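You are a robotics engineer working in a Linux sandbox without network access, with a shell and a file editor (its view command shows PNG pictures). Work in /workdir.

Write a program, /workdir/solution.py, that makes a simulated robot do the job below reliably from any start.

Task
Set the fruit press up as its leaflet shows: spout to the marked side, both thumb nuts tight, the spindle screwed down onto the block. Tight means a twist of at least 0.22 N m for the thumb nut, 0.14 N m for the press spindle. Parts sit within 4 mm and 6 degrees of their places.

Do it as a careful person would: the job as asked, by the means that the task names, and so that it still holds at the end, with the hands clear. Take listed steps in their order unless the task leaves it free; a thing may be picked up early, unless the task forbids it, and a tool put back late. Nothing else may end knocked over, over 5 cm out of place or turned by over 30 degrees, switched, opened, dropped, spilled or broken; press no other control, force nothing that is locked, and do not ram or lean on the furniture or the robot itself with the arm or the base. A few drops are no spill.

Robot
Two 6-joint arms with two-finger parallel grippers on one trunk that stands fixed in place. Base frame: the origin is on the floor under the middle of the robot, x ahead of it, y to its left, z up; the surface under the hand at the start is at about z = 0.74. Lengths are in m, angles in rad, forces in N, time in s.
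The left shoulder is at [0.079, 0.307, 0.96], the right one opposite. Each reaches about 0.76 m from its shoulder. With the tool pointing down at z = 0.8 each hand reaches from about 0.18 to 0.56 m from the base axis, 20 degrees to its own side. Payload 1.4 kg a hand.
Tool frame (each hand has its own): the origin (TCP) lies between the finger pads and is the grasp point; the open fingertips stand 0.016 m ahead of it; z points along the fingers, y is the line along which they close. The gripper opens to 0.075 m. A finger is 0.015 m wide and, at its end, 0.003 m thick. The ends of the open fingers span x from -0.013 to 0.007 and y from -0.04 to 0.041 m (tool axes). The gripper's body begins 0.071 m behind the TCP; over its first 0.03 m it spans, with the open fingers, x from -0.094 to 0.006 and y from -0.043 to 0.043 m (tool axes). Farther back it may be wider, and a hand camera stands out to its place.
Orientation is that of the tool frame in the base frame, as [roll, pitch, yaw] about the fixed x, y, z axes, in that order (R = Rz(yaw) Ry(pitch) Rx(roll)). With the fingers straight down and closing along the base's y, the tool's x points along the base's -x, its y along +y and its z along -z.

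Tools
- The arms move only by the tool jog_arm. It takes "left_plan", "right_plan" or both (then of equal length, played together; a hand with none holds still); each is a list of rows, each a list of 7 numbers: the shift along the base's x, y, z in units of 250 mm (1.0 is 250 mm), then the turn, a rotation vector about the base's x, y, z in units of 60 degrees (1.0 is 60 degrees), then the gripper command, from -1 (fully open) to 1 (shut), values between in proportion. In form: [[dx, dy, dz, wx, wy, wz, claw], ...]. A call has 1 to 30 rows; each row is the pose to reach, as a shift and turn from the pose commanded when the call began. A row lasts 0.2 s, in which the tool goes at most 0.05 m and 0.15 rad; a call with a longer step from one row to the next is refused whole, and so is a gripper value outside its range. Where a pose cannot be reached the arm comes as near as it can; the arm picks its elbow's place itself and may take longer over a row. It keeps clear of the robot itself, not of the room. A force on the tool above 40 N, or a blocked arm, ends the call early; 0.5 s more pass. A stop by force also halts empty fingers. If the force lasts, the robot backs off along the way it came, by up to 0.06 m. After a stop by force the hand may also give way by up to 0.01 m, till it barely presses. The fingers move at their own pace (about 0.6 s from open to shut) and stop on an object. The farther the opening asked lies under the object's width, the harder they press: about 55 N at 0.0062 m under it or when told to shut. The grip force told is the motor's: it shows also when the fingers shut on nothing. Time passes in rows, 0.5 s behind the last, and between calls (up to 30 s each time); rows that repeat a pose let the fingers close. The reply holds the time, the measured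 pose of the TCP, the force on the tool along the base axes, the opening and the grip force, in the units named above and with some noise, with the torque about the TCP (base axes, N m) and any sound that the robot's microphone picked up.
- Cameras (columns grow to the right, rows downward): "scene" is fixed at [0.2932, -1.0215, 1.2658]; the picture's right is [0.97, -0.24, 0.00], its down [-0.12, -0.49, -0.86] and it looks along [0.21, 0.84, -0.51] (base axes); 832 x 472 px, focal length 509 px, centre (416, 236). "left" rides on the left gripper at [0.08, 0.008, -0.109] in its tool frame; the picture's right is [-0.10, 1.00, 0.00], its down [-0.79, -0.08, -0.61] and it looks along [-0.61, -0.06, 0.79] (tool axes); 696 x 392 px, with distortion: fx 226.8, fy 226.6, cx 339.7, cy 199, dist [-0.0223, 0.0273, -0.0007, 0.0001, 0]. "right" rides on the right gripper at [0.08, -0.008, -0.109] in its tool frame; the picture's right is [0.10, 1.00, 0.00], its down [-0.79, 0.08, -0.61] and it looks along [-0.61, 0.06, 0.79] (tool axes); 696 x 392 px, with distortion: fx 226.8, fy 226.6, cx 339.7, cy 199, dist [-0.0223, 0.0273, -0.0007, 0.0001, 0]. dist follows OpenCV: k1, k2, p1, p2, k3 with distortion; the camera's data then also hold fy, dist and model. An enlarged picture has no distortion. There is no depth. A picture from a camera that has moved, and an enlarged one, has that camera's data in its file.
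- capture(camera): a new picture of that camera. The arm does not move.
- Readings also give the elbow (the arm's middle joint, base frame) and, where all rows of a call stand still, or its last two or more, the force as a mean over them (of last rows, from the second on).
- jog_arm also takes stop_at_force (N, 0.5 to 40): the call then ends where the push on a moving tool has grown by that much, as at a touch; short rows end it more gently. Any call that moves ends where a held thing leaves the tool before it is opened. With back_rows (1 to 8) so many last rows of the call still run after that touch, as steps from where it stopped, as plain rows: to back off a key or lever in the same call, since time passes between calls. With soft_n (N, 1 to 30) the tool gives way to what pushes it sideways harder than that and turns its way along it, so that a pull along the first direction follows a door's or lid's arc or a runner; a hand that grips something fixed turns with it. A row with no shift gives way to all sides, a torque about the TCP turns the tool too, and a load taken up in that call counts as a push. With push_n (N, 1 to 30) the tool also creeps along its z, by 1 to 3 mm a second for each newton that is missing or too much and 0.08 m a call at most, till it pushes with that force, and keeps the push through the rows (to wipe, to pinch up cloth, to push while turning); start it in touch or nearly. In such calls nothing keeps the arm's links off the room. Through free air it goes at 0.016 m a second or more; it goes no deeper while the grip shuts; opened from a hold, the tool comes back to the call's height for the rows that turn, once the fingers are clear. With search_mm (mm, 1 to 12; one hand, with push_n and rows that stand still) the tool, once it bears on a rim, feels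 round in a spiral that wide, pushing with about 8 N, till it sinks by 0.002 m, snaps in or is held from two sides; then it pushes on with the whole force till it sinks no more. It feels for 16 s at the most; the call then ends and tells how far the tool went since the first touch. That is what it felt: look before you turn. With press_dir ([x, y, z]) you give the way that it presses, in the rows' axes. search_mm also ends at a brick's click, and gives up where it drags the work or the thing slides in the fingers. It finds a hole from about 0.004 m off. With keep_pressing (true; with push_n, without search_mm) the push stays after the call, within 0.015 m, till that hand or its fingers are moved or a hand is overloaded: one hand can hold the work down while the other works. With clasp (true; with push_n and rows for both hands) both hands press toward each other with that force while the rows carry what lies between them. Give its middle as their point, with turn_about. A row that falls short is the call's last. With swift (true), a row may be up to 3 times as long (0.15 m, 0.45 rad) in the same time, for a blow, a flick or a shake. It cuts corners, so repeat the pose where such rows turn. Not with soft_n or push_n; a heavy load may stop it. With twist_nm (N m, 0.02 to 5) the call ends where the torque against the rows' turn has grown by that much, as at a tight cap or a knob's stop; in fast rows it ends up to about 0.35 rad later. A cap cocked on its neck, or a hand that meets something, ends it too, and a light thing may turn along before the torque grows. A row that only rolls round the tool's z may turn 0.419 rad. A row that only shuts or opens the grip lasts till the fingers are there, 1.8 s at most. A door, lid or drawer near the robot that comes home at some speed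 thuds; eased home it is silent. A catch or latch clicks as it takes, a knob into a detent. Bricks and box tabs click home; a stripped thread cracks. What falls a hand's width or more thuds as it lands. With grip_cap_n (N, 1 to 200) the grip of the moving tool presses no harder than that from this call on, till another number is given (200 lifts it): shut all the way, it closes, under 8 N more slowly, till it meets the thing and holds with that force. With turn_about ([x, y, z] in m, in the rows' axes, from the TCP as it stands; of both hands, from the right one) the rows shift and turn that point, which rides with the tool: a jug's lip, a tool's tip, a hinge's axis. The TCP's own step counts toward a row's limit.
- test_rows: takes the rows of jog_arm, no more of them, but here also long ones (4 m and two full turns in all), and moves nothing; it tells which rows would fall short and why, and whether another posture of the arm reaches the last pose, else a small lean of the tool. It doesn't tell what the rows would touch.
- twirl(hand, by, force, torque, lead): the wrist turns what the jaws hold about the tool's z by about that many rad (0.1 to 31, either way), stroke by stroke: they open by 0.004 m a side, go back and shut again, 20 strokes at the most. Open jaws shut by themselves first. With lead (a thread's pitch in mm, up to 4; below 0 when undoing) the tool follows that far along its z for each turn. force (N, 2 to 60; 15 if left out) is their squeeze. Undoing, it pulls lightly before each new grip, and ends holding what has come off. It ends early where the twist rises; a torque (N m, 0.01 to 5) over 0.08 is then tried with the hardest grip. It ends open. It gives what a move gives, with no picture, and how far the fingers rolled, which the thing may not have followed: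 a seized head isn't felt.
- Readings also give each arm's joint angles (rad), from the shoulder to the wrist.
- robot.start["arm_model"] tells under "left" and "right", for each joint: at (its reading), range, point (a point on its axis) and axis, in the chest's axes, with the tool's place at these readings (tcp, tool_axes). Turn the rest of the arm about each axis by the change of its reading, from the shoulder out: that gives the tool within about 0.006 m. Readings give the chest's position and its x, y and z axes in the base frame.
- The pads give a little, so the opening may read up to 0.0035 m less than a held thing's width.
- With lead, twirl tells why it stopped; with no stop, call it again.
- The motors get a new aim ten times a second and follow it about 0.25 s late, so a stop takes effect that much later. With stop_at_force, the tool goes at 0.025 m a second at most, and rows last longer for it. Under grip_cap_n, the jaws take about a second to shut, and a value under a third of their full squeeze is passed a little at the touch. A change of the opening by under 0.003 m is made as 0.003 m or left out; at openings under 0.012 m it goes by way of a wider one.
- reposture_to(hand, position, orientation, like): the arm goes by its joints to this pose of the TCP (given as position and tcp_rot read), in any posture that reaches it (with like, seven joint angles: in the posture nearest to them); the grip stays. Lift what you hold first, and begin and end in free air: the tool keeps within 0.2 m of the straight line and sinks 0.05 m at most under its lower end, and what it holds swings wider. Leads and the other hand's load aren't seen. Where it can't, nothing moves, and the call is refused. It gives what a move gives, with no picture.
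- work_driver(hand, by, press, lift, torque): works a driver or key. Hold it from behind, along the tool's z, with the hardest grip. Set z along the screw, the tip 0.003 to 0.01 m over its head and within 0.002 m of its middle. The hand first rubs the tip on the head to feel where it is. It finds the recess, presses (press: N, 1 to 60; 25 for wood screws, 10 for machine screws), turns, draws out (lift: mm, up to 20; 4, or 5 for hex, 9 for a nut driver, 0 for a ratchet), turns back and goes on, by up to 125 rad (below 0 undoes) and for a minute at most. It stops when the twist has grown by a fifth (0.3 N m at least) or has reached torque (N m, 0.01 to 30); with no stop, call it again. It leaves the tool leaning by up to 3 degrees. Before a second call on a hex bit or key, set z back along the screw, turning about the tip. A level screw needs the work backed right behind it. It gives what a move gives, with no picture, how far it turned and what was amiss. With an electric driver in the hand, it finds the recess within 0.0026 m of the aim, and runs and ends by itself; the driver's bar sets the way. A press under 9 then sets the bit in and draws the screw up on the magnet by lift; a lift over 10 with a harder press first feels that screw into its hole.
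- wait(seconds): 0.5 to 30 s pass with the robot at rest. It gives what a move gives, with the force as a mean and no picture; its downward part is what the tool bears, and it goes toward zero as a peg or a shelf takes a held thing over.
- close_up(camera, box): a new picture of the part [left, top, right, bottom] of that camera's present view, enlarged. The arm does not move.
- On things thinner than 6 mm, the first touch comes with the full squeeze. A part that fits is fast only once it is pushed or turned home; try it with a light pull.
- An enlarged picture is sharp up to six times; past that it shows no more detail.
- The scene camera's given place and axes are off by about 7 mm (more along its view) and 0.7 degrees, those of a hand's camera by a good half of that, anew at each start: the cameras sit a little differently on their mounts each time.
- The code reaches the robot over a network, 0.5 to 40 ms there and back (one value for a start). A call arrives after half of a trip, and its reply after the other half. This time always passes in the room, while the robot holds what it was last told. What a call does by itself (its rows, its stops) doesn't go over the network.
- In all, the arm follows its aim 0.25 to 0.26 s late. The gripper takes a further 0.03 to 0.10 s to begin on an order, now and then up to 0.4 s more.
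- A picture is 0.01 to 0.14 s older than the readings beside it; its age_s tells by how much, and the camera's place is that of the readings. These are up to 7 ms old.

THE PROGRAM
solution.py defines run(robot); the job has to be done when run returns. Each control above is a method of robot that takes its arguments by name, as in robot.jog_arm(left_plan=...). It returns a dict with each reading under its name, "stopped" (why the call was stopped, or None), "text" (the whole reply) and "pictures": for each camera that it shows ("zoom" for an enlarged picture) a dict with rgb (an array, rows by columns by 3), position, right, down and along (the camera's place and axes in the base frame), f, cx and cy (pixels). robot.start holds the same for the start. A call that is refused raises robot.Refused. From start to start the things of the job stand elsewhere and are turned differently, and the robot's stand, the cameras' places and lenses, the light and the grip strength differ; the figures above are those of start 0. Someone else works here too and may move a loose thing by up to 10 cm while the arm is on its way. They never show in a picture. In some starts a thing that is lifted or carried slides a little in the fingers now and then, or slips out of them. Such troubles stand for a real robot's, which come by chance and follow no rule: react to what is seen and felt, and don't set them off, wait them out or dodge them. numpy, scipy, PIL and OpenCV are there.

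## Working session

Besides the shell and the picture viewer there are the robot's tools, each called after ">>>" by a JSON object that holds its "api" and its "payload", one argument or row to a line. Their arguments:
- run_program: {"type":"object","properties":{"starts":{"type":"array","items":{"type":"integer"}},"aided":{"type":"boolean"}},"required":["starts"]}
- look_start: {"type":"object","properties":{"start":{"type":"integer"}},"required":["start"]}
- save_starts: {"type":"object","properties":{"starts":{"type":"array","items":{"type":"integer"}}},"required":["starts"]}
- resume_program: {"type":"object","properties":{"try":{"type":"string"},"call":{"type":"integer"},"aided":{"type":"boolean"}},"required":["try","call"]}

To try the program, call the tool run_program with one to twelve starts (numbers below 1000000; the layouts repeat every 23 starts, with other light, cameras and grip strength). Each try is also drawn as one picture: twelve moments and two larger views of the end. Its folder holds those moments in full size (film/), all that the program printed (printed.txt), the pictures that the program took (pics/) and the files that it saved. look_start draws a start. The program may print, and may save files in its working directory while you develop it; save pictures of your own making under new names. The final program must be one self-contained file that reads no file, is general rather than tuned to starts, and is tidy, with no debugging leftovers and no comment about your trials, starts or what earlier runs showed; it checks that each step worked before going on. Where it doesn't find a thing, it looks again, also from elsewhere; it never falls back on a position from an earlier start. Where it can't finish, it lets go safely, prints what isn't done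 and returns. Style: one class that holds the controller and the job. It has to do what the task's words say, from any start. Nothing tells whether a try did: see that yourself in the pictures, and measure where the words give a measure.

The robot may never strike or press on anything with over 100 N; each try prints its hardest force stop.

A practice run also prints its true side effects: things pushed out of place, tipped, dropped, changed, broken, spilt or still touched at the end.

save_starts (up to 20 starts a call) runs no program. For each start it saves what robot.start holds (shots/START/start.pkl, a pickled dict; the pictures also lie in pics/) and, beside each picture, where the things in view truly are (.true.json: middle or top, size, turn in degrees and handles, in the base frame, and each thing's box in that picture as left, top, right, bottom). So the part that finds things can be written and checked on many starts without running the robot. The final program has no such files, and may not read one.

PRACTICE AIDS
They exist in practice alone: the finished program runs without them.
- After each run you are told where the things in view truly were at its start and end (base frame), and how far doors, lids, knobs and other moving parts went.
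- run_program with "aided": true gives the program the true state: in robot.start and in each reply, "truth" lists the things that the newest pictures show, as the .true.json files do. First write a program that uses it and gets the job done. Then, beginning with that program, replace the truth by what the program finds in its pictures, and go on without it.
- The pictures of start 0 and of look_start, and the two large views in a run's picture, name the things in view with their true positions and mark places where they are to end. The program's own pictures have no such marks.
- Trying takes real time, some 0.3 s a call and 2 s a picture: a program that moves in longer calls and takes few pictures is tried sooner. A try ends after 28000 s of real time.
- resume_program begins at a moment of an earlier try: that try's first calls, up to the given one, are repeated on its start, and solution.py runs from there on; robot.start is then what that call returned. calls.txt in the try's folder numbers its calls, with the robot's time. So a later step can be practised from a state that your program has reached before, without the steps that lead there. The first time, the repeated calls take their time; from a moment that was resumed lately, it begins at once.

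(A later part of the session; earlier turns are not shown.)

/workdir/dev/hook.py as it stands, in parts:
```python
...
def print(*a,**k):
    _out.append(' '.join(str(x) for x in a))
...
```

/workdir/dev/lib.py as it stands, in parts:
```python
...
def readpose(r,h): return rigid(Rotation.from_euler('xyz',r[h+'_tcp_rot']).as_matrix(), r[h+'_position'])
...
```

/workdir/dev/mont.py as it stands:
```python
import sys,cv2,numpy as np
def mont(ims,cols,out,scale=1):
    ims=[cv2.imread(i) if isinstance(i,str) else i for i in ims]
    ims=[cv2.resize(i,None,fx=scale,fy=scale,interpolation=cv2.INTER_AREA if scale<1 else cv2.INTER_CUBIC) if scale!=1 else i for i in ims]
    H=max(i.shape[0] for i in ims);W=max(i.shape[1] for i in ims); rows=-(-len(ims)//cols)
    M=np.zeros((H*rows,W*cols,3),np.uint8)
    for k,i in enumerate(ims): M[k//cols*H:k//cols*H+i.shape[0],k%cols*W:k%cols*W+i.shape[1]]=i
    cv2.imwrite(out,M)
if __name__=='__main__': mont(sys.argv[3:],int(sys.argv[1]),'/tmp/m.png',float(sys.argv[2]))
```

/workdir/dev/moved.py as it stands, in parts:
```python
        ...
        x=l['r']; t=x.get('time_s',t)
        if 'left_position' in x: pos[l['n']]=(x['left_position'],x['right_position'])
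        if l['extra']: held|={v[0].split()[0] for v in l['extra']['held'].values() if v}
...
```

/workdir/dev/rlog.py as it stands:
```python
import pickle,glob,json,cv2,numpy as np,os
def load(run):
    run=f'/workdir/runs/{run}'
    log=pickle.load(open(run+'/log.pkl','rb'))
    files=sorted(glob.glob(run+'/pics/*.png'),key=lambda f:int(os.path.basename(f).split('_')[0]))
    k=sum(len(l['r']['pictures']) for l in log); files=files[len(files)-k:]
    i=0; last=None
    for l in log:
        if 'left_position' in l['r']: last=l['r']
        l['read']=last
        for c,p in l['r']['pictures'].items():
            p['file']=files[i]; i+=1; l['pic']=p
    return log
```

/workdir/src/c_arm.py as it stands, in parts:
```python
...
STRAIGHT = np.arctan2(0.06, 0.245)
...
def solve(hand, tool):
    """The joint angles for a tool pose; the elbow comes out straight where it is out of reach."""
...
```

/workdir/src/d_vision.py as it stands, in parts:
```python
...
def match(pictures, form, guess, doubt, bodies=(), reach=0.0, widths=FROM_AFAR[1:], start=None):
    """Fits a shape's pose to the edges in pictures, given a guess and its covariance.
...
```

>>> {"api": "run_program", "payload": {
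  "starts": [1028,1051,1074,1097],
  "aided": true
}}

```text
start 1028: the program ran to its end; ended at 585 s after 436 calls; force stops 0; side effects: none; picture: runs/047_start1028/film.png
truly, at the start (base frame, m): juice pan middle [0.425, 0.205, 0.751], turned -89.0 degrees; slatted press basket middle [0.495, -0.198, 0.782], turned -85.0 degrees; pressing plate middle [0.282, 0.375, 0.754], turned -29.0 degrees; packing block middle [0.511, 0.434, 0.756], turned 114.0 degrees; cross beam middle [0.642, -0.358, 0.751], turned -4.0 degrees; thumb nut middle [0.365, -0.279, 0.793], turned -108.0 degrees; thumb nut middle [0.349, -0.327, 0.793], turned -108.0 degrees; press spindle middle [0.604, -0.18, 0.748], turned -180.0 degrees; spindle rest middle [0.348, -0.331, 0.761], turned -108.0 degrees; press frame middle [0.495, 0.0, 0.833], turned -90.0 degrees
truly, at the end (base frame, m): juice pan middle [0.478, 0.001, 0.777], turned -90.0 degrees; slatted press basket middle [0.394, -0.109, 0.797], turned -108.0 degrees; pressing plate middle [0.282, 0.375, 0.754], turned -29.0 degrees; packing block middle [0.511, 0.434, 0.756], turned 114.0 degrees; cross beam middle [0.642, -0.358, 0.751], turned -4.0 degrees; thumb nut middle [0.365, -0.279, 0.793], turned -108.0 degrees; thumb nut middle [0.349, -0.327, 0.793], turned -108.0 degrees; press spindle middle [0.604, -0.18, 0.748], turned -180.0 degrees; spindle rest middle [0.348, -0.331, 0.761], turned -108.0 degrees
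Trying again: stopped in row 6 (right hand): the held thing left the tool; the commanded pose is now the measured one
Giving up: the basket is not to be found. Not done: basket, plate, block, beam, nut 1, nut 2, spindle.
real 664 sim 585.0 calls 436 in calls 597

start 1051: the program ran to its end; ended at 637 s after 593 calls; force stops 0; side effects: none; picture: runs/047_start1051/film.png
truly, at the start (base frame, m): juice pan middle [0.425, 0.205, 0.751], turned -89.0 degrees; slatted press basket middle [0.495, -0.198, 0.782], turned -85.0 degrees; pressing plate middle [0.282, 0.375, 0.754], turned -29.0 degrees; packing block middle [0.511, 0.434, 0.756], turned 114.0 degrees; cross beam middle [0.642, -0.358, 0.751], turned -4.0 degrees; thumb nut middle [0.365, -0.279, 0.793], turned -108.0 degrees; thumb nut middle [0.349, -0.327, 0.793], turned -108.0 degrees; press spindle middle [0.604, -0.18, 0.748], turned -180.0 degrees; spindle rest middle [0.348, -0.331, 0.761], turned -108.0 degrees; press frame middle [0.495, 0.0, 0.833], turned -90.0 degrees
truly, at the end (base frame, m): juice pan middle [0.48, 0.001, 0.777], turned -90.0 degrees; slatted press basket middle [0.496, 0.0, 0.812], turned -87.0 degrees; pressing plate middle [0.495, -0.002, 0.846], turned -146.0 degrees; packing block middle [0.494, -0.001, 0.86], turned 60.0 degrees; cross beam middle [0.495, 0.001, 0.907], turned 90.0 degrees; thumb nut middle [0.365, -0.279, 0.793], turned -108.0 degrees; thumb nut middle [0.349, -0.327, 0.793], turned -108.0 degrees; press spindle middle [0.604, -0.18, 0.748], turned -180.0 degrees; spindle rest middle [0.348, -0.331, 0.761], turned -108.0 degrees
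Trying again: stopped in row 6 (right hand): the held thing left the tool; the commanded pose is now the measured one
Giving up: enough. Not done: nut 1, nut 2, spindle.
real 875 sim 637.0 calls 593 in calls 782

start 1074: the program ran to its end; ended at 657 s after 598 calls; force stops 2, the hardest at 40 N; side effects: none; picture: runs/047_start1074/film.png
truly, at the start (base frame, m): juice pan middle [0.425, 0.205, 0.751], turned -89.0 degrees; slatted press basket middle [0.495, -0.198, 0.782], turned -85.0 degrees; pressing plate middle [0.282, 0.375, 0.754], turned -29.0 degrees; packing block middle [0.511, 0.434, 0.756], turned 114.0 degrees; cross beam middle [0.642, -0.358, 0.751], turned -4.0 degrees; thumb nut middle [0.365, -0.279, 0.793], turned -108.0 degrees; thumb nut middle [0.349, -0.327, 0.793], turned -108.0 degrees; press spindle middle [0.604, -0.18, 0.748], turned -180.0 degrees; spindle rest middle [0.348, -0.331, 0.761], turned -108.0 degrees
truly, at the end (base frame, m): juice pan middle [0.48, 0.0, 0.777], turned -89.0 degrees; slatted press basket middle [0.497, -0.001, 0.812], turned -111.0 degrees; pressing plate middle [0.498, -0.001, 0.846], turned -146.0 degrees; packing block middle [0.498, 0.0, 0.86], turned 53.0 degrees; cross beam middle [0.495, 0.0, 0.907], turned 91.0 degrees; thumb nut middle [0.365, -0.279, 0.793], turned -108.0 degrees; thumb nut middle [0.349, -0.327, 0.793], turned -108.0 degrees; press spindle middle [0.604, -0.18, 0.748], turned -180.0 degrees; spindle rest middle [0.348, -0.331, 0.761], turned -108.0 degrees
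[388 428s] caught 0.0119 0.0219
[499 538s] caught 0.0303 0.0109
Trying again: stopped in row 3 (right hand): the force on the tool passed its limit at 40 N (the readings are from after the stop); the commanded pose
Trying again: stopped in row 7 (right hand): the force on the tool passed its limit at 40 N (the readings are from after the stop); the commanded pose
Trying again: stopped in row 12 (right hand): the arm was blocked; the commanded pose is now the measured one
Trying again: something holds the right hand up
Giving up: enough. Not done: nut 1, nut 2, spindle.
real 962 sim 657.4 calls 598 in calls 879

start 1097: the program ran to its end; ended at 629 s after 542 calls; force stops 0; side effects: none; picture: runs/047_start1097/film.png
truly, at the start (base frame, m): juice pan middle [0.425, 0.205, 0.751], turned -89.0 degrees; slatted press basket middle [0.495, -0.198, 0.782], turned -85.0 degrees; pressing plate middle [0.282, 0.375, 0.754], turned -29.0 degrees; packing block middle [0.511, 0.434, 0.756], turned 114.0 degrees; cross beam middle [0.642, -0.358, 0.751], turned -4.0 degrees; thumb nut middle [0.365, -0.279, 0.793], turned -108.0 degrees; thumb nut middle [0.349, -0.327, 0.793], turned -108.0 degrees; press spindle middle [0.604, -0.18, 0.748], turned -180.0 degrees; spindle rest middle [0.348, -0.331, 0.761], turned -108.0 degrees; press frame middle [0.495, 0.0, 0.833], turned -90.0 degrees
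truly, at the end (base frame, m): juice pan middle [0.479, 0.0, 0.777], turned -90.0 degrees; slatted press basket middle [0.494, 0.001, 0.812], turned -96.0 degrees; pressing plate middle [0.494, 0.002, 0.846], turned -146.0 degrees; packing block middle [0.494, 0.001, 0.86], turned 52.0 degrees; cross beam middle [0.495, -0.001, 0.907], turned 89.0 degrees; thumb nut middle [0.365, -0.279, 0.793], turned -108.0 degrees; thumb nut middle [0.349, -0.327, 0.793], turned -108.0 degrees; press spindle middle [0.604, -0.18, 0.748], turned -180.0 degrees; spindle rest middle [0.348, -0.331, 0.761], turned -108.0 degrees
Trying again: the pan is not where it was
Giving up: enough. Not done: nut 1, nut 2, spindle.
real 866 sim 629.1 calls 542 in calls 773
```

```bash
cd /workdir; sed -n '/INSTALL beam/,$p' runs/047_start1074/dev.txt | grep -v -E " (lead|bearing) " | cut -c1-190
```

```text
INSTALL beam
[428 465s] plan beam right cost 4.42 final tilt 20 heading -4 at [0.06  0.    0.012]
[431 472s] look right beam 0.9 [-0.8, -0.7, 0.6, -0.0, -0.1, -0.1] vs true [0.2, -1.6, -1.3, 0.0, -0.1, -179.7]
[433 474s] look right beam 0.89 [0.2, 0.2, -0.2, -0.0, -0.0, 0.1] vs true [0.4, -1.4, -1.5, 0.1, -0.1, -179.6]
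[435 476s] took right beam 0.0359
[439 481s] hold right beam 0.86 [0.4, 0.6, 0.5, -0.3, -0.6, 0.2] 
[439 481s] plan beam right cost 4.07 final tilt 19 heading 90 at 
[447 497s] hold right beam 0.84 [0.0, -0.5, 0.4, -0.1, -0.2, 0.1] 
[449 497s] gauge right beam 0.85 [0.9, -0.6, -1.5, -0.0, -0.4, -0.2] vs true [1.3, -1.5, 1.4, -3.0, -1.2, 179.8]
[452 500s] gauge left beam 0.84 [0.5, 0.6, -1.9, -0.4, -1.2, 0.0] vs true [0.8, -0.3, 0.0, 4.1, 0.6, -179.9]
[452 500s] miss beam [-3.3, -1.3, -11.9, -0.5, 2.4, 0.1] F [-4.3, -0.8, -8.7] vs true [1.2, -0.7, -0.1, -3.7, -0.7, 179.9]
  [456] text: right hand out of reach, approached as far as the arm can: row 1 (row 1: joint 4 at its end (1 is at the shoulder); short by 0.004 m and 0.017 rad)
[460 505s] gauge right beam 0.82 [-1.4, 1.5, 0.6, 0.3, 0.7, 0.1] vs true [0.8, 0.5, 0.6, 0.8, -0.6, 180.0]
[462 505s] gauge left beam 0.84 [-1.1, 1.0, 0.0, -0.1, -0.2, 0.5] vs true [1.1, 0.0, 0.0, 0.5, 0.0, -179.7]
[465 509s] gauge left beam 0.86 [-1.7, 1.0, -0.9, -0.3, -1.0, 0.4] vs true [0.5, 0.0, 0.1, 1.8, -0.3, -179.8]
[465 509s] miss beam [2.4, -1.6, 1.0, 0.0, 0.5, -0.2] F [-2.4, -0.3, -7.0] vs true [0.6, 0.6, 1.0, 0.7, -0.0, -179.8]
  [466] text: right hand out of reach, approached as far as the arm can: row 1 (row 1: joint 4 at its end (1 is at the shoulder); short by 0.005 m and 0.017 rad)
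  [468] text: right hand out of reach, approached as far as the arm can: row 1 (row 1: joint 4 at its end (1 is at the shoulder); short by 0.004 m and 0.017 rad)
  [470] text: right hand out of reach, approached as far as the arm can: row 1 (row 1: joint 4 at its end (1 is at the shoulder); short by 0.004 m and 0.017 rad)
  [472] text: right hand out of reach, approached as far as the arm can: row 1 (row 1: joint 4 at its end (1 is at the shoulder); short by 0.003 m and 0.0 rad)
[475 516s] gauge right beam 0.85 [0.8, -0.7, -0.7, 0.5, 0.7, -0.5] vs true [0.9, 0.5, 1.4, 0.3, -1.3, 179.4]
[477 516s] gauge left beam 0.89 [0.2, -0.9, -1.3, -0.1, 0.5, -0.3] vs true [0.3, 0.3, 0.8, 0.0, -0.3, 179.6]
[480 520s] gauge left beam 0.88 [1.9, -1.8, -0.0, 0.0, -0.2, -0.4] vs true [2.0, -0.6, 2.0, -1.0, -0.6, 179.6]
[480 520s] miss beam [-0.7, 2.2, -0.6, -0.4, 0.2, 0.4] F [-2.2, -0.5, -7.0] vs true [0.7, -0.2, 1.6, -0.3, -0.6, 179.6]
  [481] text: right hand out of reach, approached as far as the arm can: row 1 (row 1: joint 4 at its end (1 is at the shoulder); short by 0.003 m and 0.017 rad)
[490 529s] gauge right beam 0.82 [-0.1, 0.8, 0.1, 0.2, 0.5, -0.0] vs true [0.5, -0.2, 1.5, 0.4, -0.5, 180.0]
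[492 529s] gauge left beam 0.89 [0.5, 0.2, -0.7, -0.0, -0.4, 0.0] vs true [1.2, -0.8, 0.8, 1.0, 0.1, -180.0]
[495 533s] gauge left beam 0.88 [0.1, 1.5, -1.1, -0.3, -0.9, 0.2] vs true [0.7, 0.5, 0.4, 1.9, -0.4, -179.8]
[495 533s] miss beam [0.3, -0.6, 2.2, 0.0, 0.7, -0.0] F [-2.2, 0.4, -5.9] vs true [0.7, -0.4, 0.8, 1.1, -0.0, -180.0]
[496 534s] miss beam [3.5, 1.4, -31.7, 0.2, -0.3, -0.0] F [0.8, 0.1, -5.6] vs true [1.5, -1.4, -0.3, -0.5, -0.3, -180.0]
[497 536s] miss beam [-2.7, -2.2, -36.4, -0.5, 1.0, 0.0] F [0.4, 0.4, -4.8] vs true [1.7, -0.8, 0.4, -1.6, -0.8, 180.0]
[498 537s] miss beam [4.7, 2.1, -31.5, -0.0, -0.8, 0.1] F [4.4, 3.2, -1.8] vs true [1.3, -1.1, 0.5, 1.3, 0.0, 179.9]
[499 538s] miss beam [-0.8, -0.2, -30.3, -0.5, -0.2, -0.0] F [3.6, 3.2, -2.6] vs true [1.8, -0.8, 0.3, -0.2, 0.7, -180.0]
[499 538s] caught 0.0303 0.0109
  [502] stopped: stopped in row 3 (right hand): the force on the tool passed its limit at 40 N (the readings are from after the stop); the commanded pose is now the measured one
Trying again: stopped in row 3 (right hand): the force on the tool passed its limit at 40 N (the readings are from after the stop); the commanded pose is now the measured one
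[503 544s] hold right beam 0.83 [-0.3, -0.8, 1.4, -0.5, 1.3, 0.4] 
[503 544s] plan beam right cost 2.8 final tilt 20 heading 89 at 
  [504] stopped: stopped in row 7 (right hand): the force on the tool passed its limit at 40 N (the readings are from after the stop); the commanded pose is now the measured one
Trying again: stopped in row 7 (right hand): the force on the tool passed its limit at 40 N (the readings are from after the stop); the commanded pose is now the measured one
[505 545s] hold right beam 0.84 [-2.3, -0.8, -0.9, -1.1, 2.0, 1.5] 
[505 545s] plan beam right cost 1.4 final tilt 22 heading 88 at 
  [506] stopped: stopped in row 12 (right hand): the arm was blocked; the commanded pose is now the measured one
Trying again: stopped in row 12 (right hand): the arm was blocked; the commanded pose is now the measured one
[507 549s] hold right beam 0.33 [0.6, -1.2, 3.1, 3.3, 0.6, 0.7] 
[508 549s] hold right beam 0.77 [-0.7, -4.0, -7.8, -13.4, -6.3, 2.4] 
[513 560s] look right beam 0.19 [-20.0, 2.5, 0.7, 0.0, 0.0, 2.9] vs true [-10.9, 0.0, 4.3, -11.5, 2.0, -178.1]
[515 563s] look right beam 0.56 [-13.0, 4.9, -1.5, 0.1, -0.3, 2.8] vs true [-4.0, 2.5, 2.2, -11.0, 2.1, -178.2]
[515 563s] plan beam right cost 1.72 final tilt 52 heading -268 at [-0.     0.     0.012]
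[517 569s] look right beam 0.58 [5.9, -1.8, -2.5, -0.4, -0.1, -1.5] vs true [2.0, 0.8, -0.3, 10.9, -1.7, 179.6]
[519 571s] look right beam 0.53 [-1.6, 0.4, -0.4, 0.1, -0.0, 0.3] vs true [0.3, 1.2, -0.7, -10.9, 1.8, -179.4]
[524 577s] took right beam 0.0359
Trying again: something holds the right hand up
[529 583s] hold right beam 0.73 [-0.3, -0.5, 0.2, 2.8, 0.1, 0.0] 
[534 590s] look right beam 0.57 [-5.8, -4.2, -1.8, -0.1, 0.0, -0.2] vs true [-2.4, -7.7, 8.0, -12.0, 1.2, -178.9]
[534 590s] plan beam right cost 1.69 final tilt 51 heading -269 at [ 0.    -0.     0.012]
[536 594s] look right beam 0.64 [4.5, 5.2, -8.1, -0.0, -0.1, -0.4] vs true [2.2, -2.5, -0.1, -11.9, 1.2, -179.3]
[538 596s] look right beam 0.53 [-1.4, 2.8, -1.0, 0.3, -0.1, 0.7] vs true [0.7, 0.3, -1.1, -11.7, 1.6, -178.6]
[547 605s] took right beam 0.0359
[553 612s] hold right beam 0.78 [-0.1, 1.0, 1.0, -0.1, 0.4, 0.1] 
[553 612s] plan beam right cost 0.94 final tilt 50 heading 90 at 
[556 616s] hold right beam 0.76 [-0.1, -0.2, -0.0, -0.0, 0.3, 0.1] 
[558 616s] gauge right beam 0.77 [1.2, -0.8, 0.2, 0.0, -0.7, -0.3] vs true [2.5, 0.6, 1.3, 0.5, -0.3, -179.3]
[561 619s] gauge left beam 0.79 [0.7, -2.6, -0.7, -0.0, -1.7, -0.9] vs true [2.1, -1.3, 0.5, 2.1, -0.4, -179.9]
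[561 619s] miss beam [-0.0, 3.7, -9.8, 0.2, 0.7, 0.6] F [3.2, 0.9, -4.1] vs true [1.1, -0.7, 0.8, 1.1, -0.3, -179.6]
[566 622s] gauge right beam 0.81 [-1.5, -0.4, 0.1, 0.3, 0.2, 0.3] vs true [-0.8, -1.3, 0.6, -0.5, 0.3, -178.6]
[568 622s] gauge left beam 0.83 [1.2, -0.4, -0.2, -0.3, -0.9, -0.5] vs true [1.9, -1.3, 0.4, 1.2, -0.5, -179.5]
[571 626s] gauge left beam 0.8 [-0.6, 0.0, 0.2, -0.0, 0.7, -0.1] vs true [0.1, -0.9, 0.8, -1.3, -0.2, -179.0]
[571 626s] miss beam [0.8, -0.5, 0.0, 0.0, -0.1, 0.0] F [-2.4, -0.9, -5.1] vs true [0.2, -0.5, 1.0, -0.2, -0.1, -179.0]
[572 627s] miss beam [0.4, -1.1, -36.6, 0.0, 0.0, 0.0] F [0.8, 0.6, -3.8] vs true [-0.4, -0.9, -0.4, 0.1, -0.0, -179.0]
[573 628s] miss beam [0.1, -0.1, -32.4, -0.0, 0.0, 0.0] F [1.7, 1.4, -3.4] vs true [0.9, -0.9, 0.4, -0.0, -0.0, 180.0]
[574 629s] miss beam [0.5, 0.2, -27.8, 0.0, -0.1, -0.0] F [1.0, 0.5, -2.2] vs true [0.5, -1.2, 0.8, -0.1, -0.0, -180.0]
[575 630s] miss beam [0.2, 0.4, -22.3, -0.0, 0.1, 0.1] F [1.7, 0.0, -3.4] vs true [0.8, -1.4, 0.3, -0.1, -0.0, 179.9]
[576 632s] miss beam [-0.3, -0.0, -16.7, -0.0, 0.2, 0.0] F [1.2, 0.7, -3.2] vs true [0.3, -1.0, 0.7, -0.3, -0.1, 180.0]
[577 633s] miss beam [-0.1, -0.3, -9.2, -0.2, -0.0, -0.3] F [0.9, 0.4, -3.0] vs true [0.1, -1.7, 0.2, -0.0, 0.3, -179.7]
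[578 634s] miss beam [0.0, -0.3, -0.6, -0.2, 0.1, -0.2] F [5.8, 1.1, -1.3] vs true [1.0, -0.7, 0.6, 0.2, 0.3, -179.8]
[578 634s] miss beam [0.0, -0.3, -0.6, -0.2, 0.1, -0.2] F [5.8, 1.1, -1.3] vs true [1.0, -0.7, 0.6, 0.2, 0.3, -179.8]
[583 639s] gauge right beam 0.84 [-0.3, -1.7, 0.7, 0.7, 0.2, 0.6] vs true [0.6, -3.6, -0.6, -0.7, 0.9, -179.4]
[585 639s] gauge left beam 0.91 [0.2, -1.5, 3.4, -0.1, 0.3, 0.6] vs true [1.0, -3.4, 2.2, -0.8, -0.2, -179.4]
[588 642s] gauge left beam 0.9 [-0.6, 1.3, 1.5, 0.1, -0.8, 0.8] vs true [0.1, -0.7, 0.2, 0.9, 0.1, -179.2]
[588 642s] seated beam ([-0.2, -0.9, 0.1, 0.5, 0.1, 0.6], 'vs true [0.8, -1.9, 0.1, -0.1, 0.8, -179.4]', 'z', 0.1561)
[592 652s] review left nut 1 0.6883
[593 652s] review left nut 2 0.6867
[595 654s] review right spindle 0.6533
[596 654s] review right rest 0.8709
INSTALL nut 1
Giving up: enough. Not done: nut 1, nut 2, spindle.
real 962 sim 657.4 calls 598 in calls 879
```

```bash
cd /workdir; sed -n '/INSTALL basket/,$p' runs/047_start1028/dev.txt | cut -c1-190 | head -50; grep -n -B12 -A8 "left the tool" runs/047_start1051/dev.txt | cut -c1-190 | head -40
```

```text
INSTALL basket
[209 227s] plan basket right cost 0.96 final tilt 40 heading 67 at [-0.     -0.0476  0.076 ]
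[212 236s] look right basket 0.74 [-0.1, -1.2, 0.3, 0.2, 0.3, 0.1] vs true [1.8, -2.0, -0.6, 0.1, 0.1, -27.8]
[214 238s] look right basket 0.72 [-0.5, 1.9, -0.3, 0.0, 0.2, 0.1] vs true [1.4, -0.1, -1.0, 0.1, 0.2, -27.8]
[215 239s] lead right False 0.0019
[216 240s] lead right False 0.0035
[217 241s] lead right False 0.0052
[218 241s] lead right False 0.0048
[219 242s] lead right False 0.0041
[221 244s] took right basket 0.0078
[222 246s] lead right True 0.0235
[223 247s] lead right True 0.0272
[225 248s] hold right basket 0.72 [-0.0, -4.8, 1.2, 0.4, -1.1, -3.1] 
[225 248s] plan basket right cost 0.59 final tilt 39 heading 59 at 
  [227] stopped: stopped in row 6 (right hand): the held thing left the tool; the commanded pose is now the measured one
Trying again: stopped in row 6 (right hand): the held thing left the tool; the commanded pose is now the measured one
[233 263s] scan right basket 0.47 1.0 [ 0.3967 -0.1006  0.7439] 
[237 270s] scan left basket 0.36 0.91 [ 0.4302 -0.1592  0.7271] 
[238 270s] scan left basket 0.36 0.94 [ 0.3892 -0.1194  0.7402] 
[241 274s] scan left basket 0.35 0.94 [ 0.3981 -0.117   0.7421] 
[244 276s] scan right basket 0.43 1.0 [ 0.3904 -0.1089  0.7356] 
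[247 278s] scan left basket 0.36 0.93 [ 0.4015 -0.1281  0.7356] 
[252 282s] scan left basket 0.48 0.4 [ 0.3888 -0.1492  0.7388] 
[255 284s] scan right basket 0.52 0.5 [ 0.3866 -0.1163  0.7413] vs true [-5.2, -9.2, -13.2, 0.1, -0.1, -0.2]
[260 289s] scan right basket 0.27 1.0 [ 0.1407 -0.7211  0.7393] 
[261 289s] scan right basket 0.47 1.0 [ 0.3973 -0.0988  0.7453] 
[264 292s] scan left basket 0.32 0.92 [ 0.4047 -0.1303  0.7346] 
[267 295s] scan right basket 0.41 0.75 [ 0.3917 -0.106   0.7475] 
[270 297s] scan left basket 0.37 0.87 [ 0.3976 -0.1223  0.7346] 
[289 336s] scan right basket 0.16 0.64 [0.181  0.2932 0.7457] 
[305 373s] scan right basket 0.13 0.91 [0.5343 0.1826 0.7511] 
[306 373s] scan right basket 0.13 1.0 [0.7556 0.368  0.7311] 
[307 373s] scan right basket 0.19 1.0 [0.3165 0.6129 0.7603] 
[314 389s] scan right basket 0.16 0.9 [0.6296 0.1954 0.7452] 
[318 396s] scan left basket 0.25 1.0 [ 0.6987 -0.5742  0.7321] 
[319 396s] scan left basket 0.29 1.0 [ 0.4871 -0.2959  0.7523] 
[320 396s] scan left basket 0.33 1.0 [ 0.63   -0.7456  0.7445] 
[327 410s] scan left basket 0.2 1.0 [ 0.7649 -0.5524  0.7342] 
[328 410s] scan left basket 0.57 0.33 [ 0.6328 -0.7401  0.743 ] vs true [241.8, -632.7, -11.5, 0.3, 0.2, -30.4]
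[332 417s] scan right basket 0.3 0.45 [ 0.4196 -0.1494  0.7401] 
[336 425s] scan left basket 0.17 1.0 [ 0.8041 -0.5533  0.7339] 
[337 425s] scan left basket 0.41 1.0 [ 0.7137 -0.7413  0.7403] 
[343 437s] scan right basket 0.38 0.74 [ 0.4012 -0.1173  0.7392] 
[344 437s] scan right basket 0.34 1.0 [ 0.6185 -0.798   0.7456] 
[345 437s] scan right basket 0.26 1.0 [ 0.6879 -0.6425  0.7342] 
[349 444s] scan left basket 0.15 0.87 [ 0.4343 -0.4679  0.7384] 
[350 444s] scan left basket 0.11 1.0 [ 0.3261 -0.2748  0.7578] 
[357 458s] scan left basket 0.46 0.44 [ 0.4137 -0.1282  0.7318] 
[370 488s] scan left basket 0.34 0.76 [ 0.4417 -0.1247  0.7392] 
[371 488s] scan left basket 0.26 1.0 [ 0.491  -0.1968  0.7391] 
145-[221 238s] review right nut 1 0.7646
146-[222 238s] review right rest 0.846
147-[225 242s] review right plate 0.6873
148-INSTALL basket
149-[225 242s] plan basket right cost 0.97 final tilt 40 heading 67 at [ 0.     -0.0476  0.076 ]
150-[228 251s] look right basket 0.67 [-0.1, 0.3, 0.4, 0.1, 0.3, 0.1] vs true [1.0, -1.3, -0.7, 0.2, 0.2, -27.8]
151-[230 252s] look right basket 0.63 [-0.1, 2.1, -0.6, 0.0, -0.0, -0.0] vs true [0.9, 0.7, -1.3, 0.2, 0.2, -27.8]
152-[231 254s] lead right False 0.0034
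153-[232 255s] lead right False 0.0049
154-[233 256s] lead right False 0.0045
155-[234 256s] lead right False 0.0037
156-[236 258s] took right basket 0.008
157:  [237] stopped: stopped in row 6 (right hand): the held thing left the tool; the commanded pose is now the measured one
158:Trying again: stopped in row 6 (right hand): the held thing left the tool; the commanded pose is now the measured one
159-[243 270s] scan right basket 0.67 0.98 [ 0.4753 -0.201   0.7393] vs true [0.8, 1.9, -0.7, 0.0, -0.2, -20.6]
160-[245 272s] look right basket 0.66 [-1.0, 0.3, 0.2, 0.2, 0.2, 0.1] vs true [-0.2, 2.3, -0.5, 0.2, -0.0, -20.5]
161-[245 272s] plan basket right cost 0.99 final tilt 30 heading 69 at [ 0.     -0.0476  0.076 ]
162-[247 279s] look right basket 0.68 [0.6, -3.3, 0.1, 0.2, 0.2, 0.1] vs true [0.4, -1.1, -0.4, 0.3, 0.2, -20.4]
163-[249 281s] look right basket 0.68 [-0.8, 2.0, -0.4, 0.0, 0.2, 0.2] vs true [-0.4, 0.9, -0.8, 0.3, 0.4, -20.1]
164-[250 282s] lead right False 0.0012
165-[251 283s] lead right False 0.0021
166-[252 284s] lead right False 0.0037
```

View /workdir/runs/047_start1028/film.png

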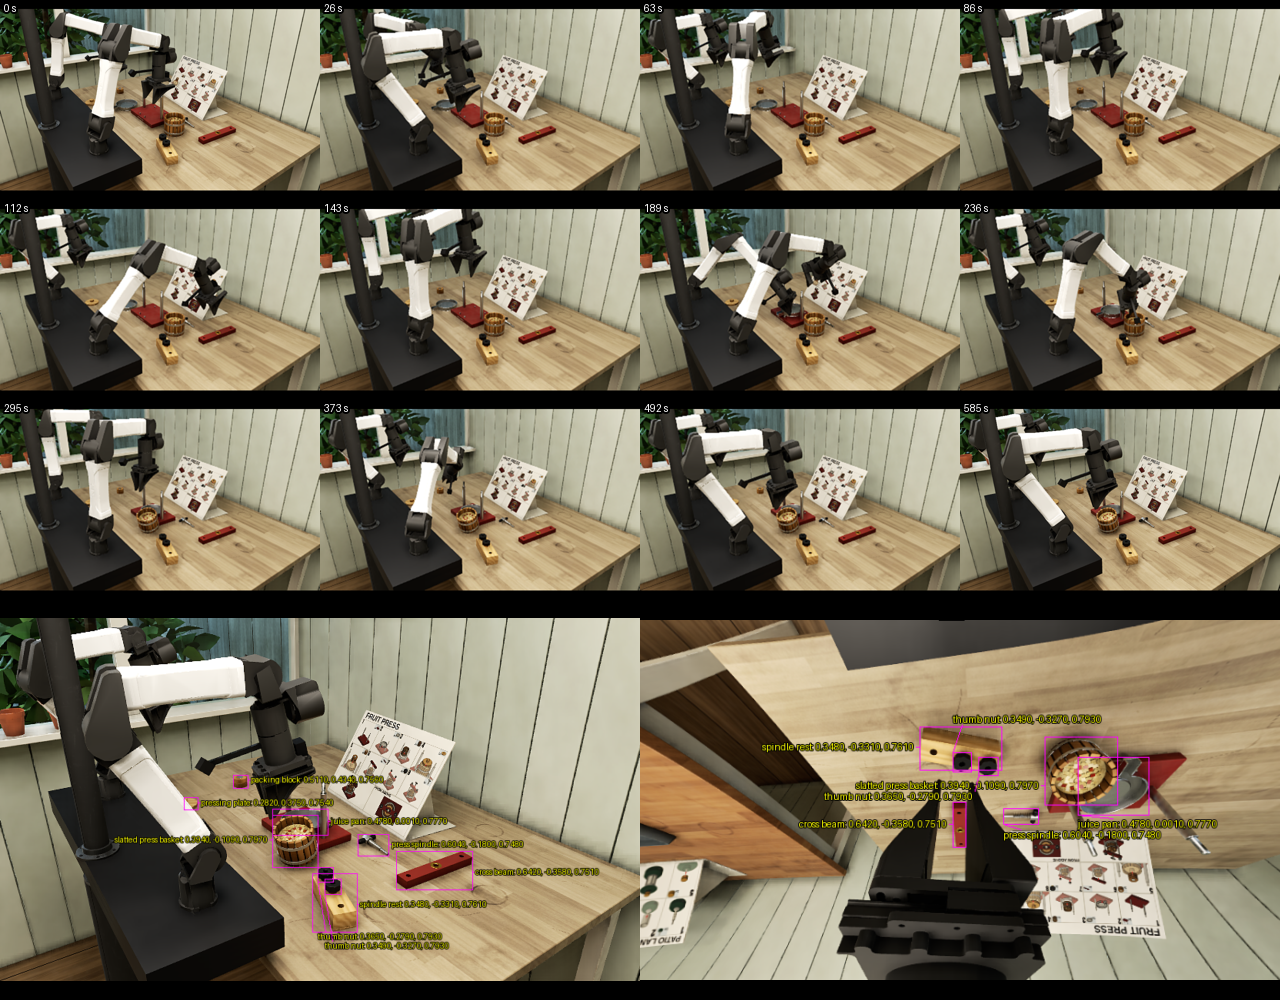

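```bash
cd /workdir/dev; cat > b1.py <<'E'
from lib import *
import re
for d in sorted(glob.glob('/workdir/runs/0[34]*/dev.txt')):
    t=open(d).read()
    if 'INSTALL beam' not in t: continue
    run=d.split('/')[-2]
    if int(run[:3])<36: continue
    s=t.split('INSTALL beam')[1].split('INSTALL')[0].split('\n')
    L=pickle.load(open(d.replace('dev.txt','log.pkl'),'rb')); byn={l['n']:l for l in L}
    out=[]; cur=None
    for l in s:
        m=re.match(r'\[(\d+) \d+s\] plan beam (\w+) cost ([\d.]+) final tilt (\d+) heading \S+ at $',l)
        if m: cur=dict(n=int(m[1]),h=m[2],cost=float(m[3]),tilt=int(m[4]),caught=0,reach=0,trouble=0,dev=[],q=None); out.append(cur); continue
        if cur is None: continue
        if ' caught ' in l: cur['caught']+=1
        if 'out of reach' in l: cur['reach']+=1
        if l.startswith('Trying'): cur['trouble']+=1
        m=re.match(r'\[(\d+) \d+s\] miss beam \[([^\]]*)\]',l)
        if m:
            v=np.array(eval(m[2])); r=byn[int(m[1])]['r']
            if v[2]<-25 and 'right_position' in r:
                cur['dev'].append(norm(v[:2])); cur['q']=solve(cur['h'],readpose(r,cur['h']))
    for c in out:
        if c['q'] is not None: print(run,int(run.split('start')[1])%23,c['h'][0],'cost',c['cost'],'tilt',c['tilt'],'bend %.2f q4 %.2f'%(c['q'][2]-STRAIGHT,c['q'][3]),'caught',c['caught'],'reach',c['reach'],'trouble',c['trouble'],'maxdev %.1f'%max(c['dev']))
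E
python b1.py | sort -k5 -n
```

```text
039_start97 5 l cost 0.82 tilt 29 bend 1.60 q4 0.97 caught 0 reach 0 trouble 0 maxdev 0.9
037_start74 5 l cost 0.86 tilt 49 bend 1.77 q4 0.82 caught 0 reach 0 trouble 0 maxdev 0.9
043_start177 16 r cost 0.92 tilt 51 bend 1.00 q4 0.73 caught 0 reach 0 trouble 0 maxdev 1.0
047_start1051 16 r cost 0.93 tilt 49 bend 1.01 q4 0.71 caught 0 reach 0 trouble 0 maxdev 1.2
047_start1097 16 r cost 0.93 tilt 49 bend 1.03 q4 0.69 caught 0 reach 0 trouble 0 maxdev 1.7
038_start116 1 r cost 0.94 tilt 45 bend 0.98 q4 1.04 caught 0 reach 0 trouble 0 maxdev 1.0
039_start119 4 r cost 0.94 tilt 44 bend 0.99 q4 1.02 caught 0 reach 0 trouble 0 maxdev 0.9
047_start1074 16 r cost 0.94 tilt 50 bend 1.00 q4 0.72 caught 0 reach 0 trouble 0 maxdev 1.2
039_start94 2 r cost 0.95 tilt 50 bend 0.93 q4 0.79 caught 0 reach 0 trouble 0 maxdev 2.1
040_start140 2 r cost 0.98 tilt 49 bend 0.94 q4 0.79 caught 0 reach 0 trouble 0 maxdev 0.8
037_start70 1 r cost 0.99 tilt 39 bend 0.92 q4 1.14 caught 0 reach 0 trouble 0 maxdev 1.0
037_start93 1 r cost 0.99 tilt 44 bend 0.96 q4 1.10 caught 0 reach 0 trouble 0 maxdev 1.1
040_start144 6 r cost 1.0 tilt 49 bend 1.05 q4 1.09 caught 0 reach 0 trouble 0 maxdev 1.0
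038_start105 13 r cost 1.02 tilt 45 bend 0.89 q4 1.13 caught 0 reach 0 trouble 0 maxdev 1.0
038_start119 4 r cost 1.03 tilt 45 bend 1.01 q4 1.07 caught 0 reach 0 trouble 0 maxdev 1.3
043_start164 3 r cost 1.04 tilt 49 bend 0.95 q4 0.62 caught 0 reach 0 trouble 0 maxdev 1.6
038_start95 3 r cost 1.05 tilt 48 bend 0.86 q4 0.72 caught 0 reach 0 trouble 0 maxdev 0.5
039_start99 7 r cost 1.05 tilt 40 bend 0.81 q4 1.07 caught 0 reach 0 trouble 0 maxdev 1.3
039_start116 1 r cost 1.07 tilt 19 bend 0.92 q4 1.24 caught 0 reach 0 trouble 0 maxdev 0.7
039_start107 15 r cost 1.08 tilt 44 bend 0.87 q4 1.09 caught 0 reach 0 trouble 0 maxdev 1.6
043_start176 15 r cost 1.1 tilt 38 bend 0.89 q4 1.19 caught 0 reach 1 trouble 0 maxdev 1.1
043_start157 19 r cost 1.12 tilt 51 bend 0.79 q4 0.65 caught 0 reach 0 trouble 0 maxdev 1.1
043_start180 19 r cost 1.12 tilt 50 bend 0.79 q4 0.65 caught 0 reach 0 trouble 0 maxdev 0.7
037_start58 12 r cost 1.16 tilt 9 bend 0.93 q4 1.31 caught 0 reach 0 trouble 0 maxdev 0.9
040_start139 1 r cost 1.16 tilt 20 bend 0.88 q4 1.24 caught 0 reach 0 trouble 0 maxdev 1.3
037_start81 12 r cost 1.19 tilt 9 bend 0.94 q4 1.30 caught 0 reach 0 trouble 0 maxdev 1.0
043_start203 19 r cost 1.19 tilt 49 bend 0.75 q4 0.69 caught 0 reach 0 trouble 0 maxdev 1.5
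037_start104 12 r cost 1.2 tilt 1 bend 0.94 q4 1.30 caught 0 reach 0 trouble 0 maxdev 1.0
037_start69 0 r cost 1.2 tilt 20 bend 0.95 q4 1.24 caught 0 reach 0 trouble 0 maxdev 1.5
038_start98 6 r cost 1.22 tilt 9 bend 0.87 q4 1.31 caught 0 reach 0 trouble 0 maxdev 0.6
039_start81 12 r cost 1.23 tilt 1 bend 0.87 q4 1.34 caught 0 reach 0 trouble 0 maxdev 0.6
039_start128 13 r cost 1.27 tilt 45 bend 0.84 q4 1.12 caught 0 reach 0 trouble 0 maxdev 1.7
039_start95 3 r cost 1.29 tilt 43 bend 0.74 q4 0.84 caught 0 reach 0 trouble 0 maxdev 0.9
040_start150 12 r cost 1.32 tilt 1 bend 1.05 q4 1.15 caught 0 reach 0 trouble 0 maxdev 1.1
038_start102 10 r cost 1.34 tilt 20 bend 0.60 q4 1.41 caught 1 reach 0 trouble 0 maxdev 4.6
043_start201 17 l cost 1.35 tilt 50 bend 0.68 q4 0.76 caught 0 reach 0 trouble 0 maxdev 0.5
043_start155 17 l cost 1.36 tilt 49 bend 0.68 q4 0.76 caught 0 reach 0 trouble 0 maxdev 1.6
037_start84 15 r cost 1.37 tilt 28 bend 0.77 q4 1.30 caught 0 reach 1 trouble 0 maxdev 0.7
038_start60 14 r cost 1.42 tilt 19 bend 0.71 q4 1.31 caught 0 reach 0 trouble 0 maxdev 1.8
040_start152 14 r cost 1.43 tilt 19 bend 0.71 q4 1.32 caught 0 reach 0 trouble 0 maxdev 0.6
043_start179 18 r cost 1.44 tilt 39 bend 0.60 q4 1.26 caught 0 reach 0 trouble 0 maxdev 0.9
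038_start57 11 r cost 1.49 tilt 19 bend 0.65 q4 1.30 caught 0 reach 0 trouble 0 maxdev 0.6
038_start87 18 r cost 1.5 tilt 40 bend 0.62 q4 1.19 caught 0 reach 0 trouble 0 maxdev 0.7
037_start80 11 r cost 1.52 tilt 19 bend 0.83 q4 1.14 caught 0 reach 0 trouble 0 maxdev 0.9
043_start178 17 l cost 1.55 tilt 47 bend 0.59 q4 0.84 caught 0 reach 0 trouble 0 maxdev 1.7
040_start149 11 r cost 1.59 tilt 19 bend 0.72 q4 1.24 caught 0 reach 0 trouble 0 maxdev 1.1
040_start147 9 r cost 1.63 tilt 29 bend 0.73 q4 1.35 caught 0 reach 0 trouble 0 maxdev 0.8
040_start138 0 r cost 1.71 tilt 20 bend 0.58 q4 1.42 caught 0 reach 0 trouble 0 maxdev 1.0
043_start169 8 r cost 1.74 tilt 18 bend 0.88 q4 1.37 caught 0 reach 0 trouble 0 maxdev 1.0
040_start146 8 r cost 1.76 tilt 19 bend 0.87 q4 1.38 caught 0 reach 0 trouble 0 maxdev 1.4
040_start157 19 r cost 1.77 tilt 50 bend 0.53 q4 1.00 caught 8 reach 0 trouble 1 maxdev 2.0
040_start141 3 r cost 1.84 tilt 30 bend 0.47 q4 1.18 caught 2 reach 0 trouble 0 maxdev 4.5
039_start92 0 r cost 1.92 tilt 20 bend 0.57 q4 1.39 caught 0 reach 0 trouble 0 maxdev 0.3
039_start102 10 r cost 2.14 tilt 1 bend 0.79 q4 1.39 caught 0 reach 0 trouble 0 maxdev 1.2
040_start155 17 r cost 2.23 tilt 53 bend 0.34 q4 1.31 caught 0 reach 1 trouble 0 maxdev 0.7
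043_start171 10 r cost 2.3 tilt 1 bend 0.73 q4 1.43 caught 0 reach 0 trouble 0 maxdev 1.7
037_start96 4 r cost 2.58 tilt 2 bend 0.90 q4 1.23 caught 0 reach 0 trouble 0 maxdev 0.6
038_start63 17 r cost 2.75 tilt 49 bend 0.35 q4 1.29 caught 1 reach 0 trouble 0 maxdev 1.9
038_start88 19 r cost 2.77 tilt 49 bend 0.37 q4 1.07 caught 2 reach 0 trouble 0 maxdev 3.2
040_start157 19 r cost 2.92 tilt 51 bend 0.91 q4 0.62 caught 8 reach 0 trouble 2 maxdev 3.3
037_start86 17 r cost 3.19 tilt 49 bend 0.35 q4 1.29 caught 0 reach 0 trouble 0 maxdev 1.5
047_start1074 16 r cost 4.07 tilt 19 bend 0.40 q4 1.40 caught 1 reach 6 trouble 1 maxdev 5.1
039_start63 17 r cost 5.62 tilt 49 bend 0.37 q4 1.29 caught 0 reach 2 trouble 0 maxdev 1.0
```

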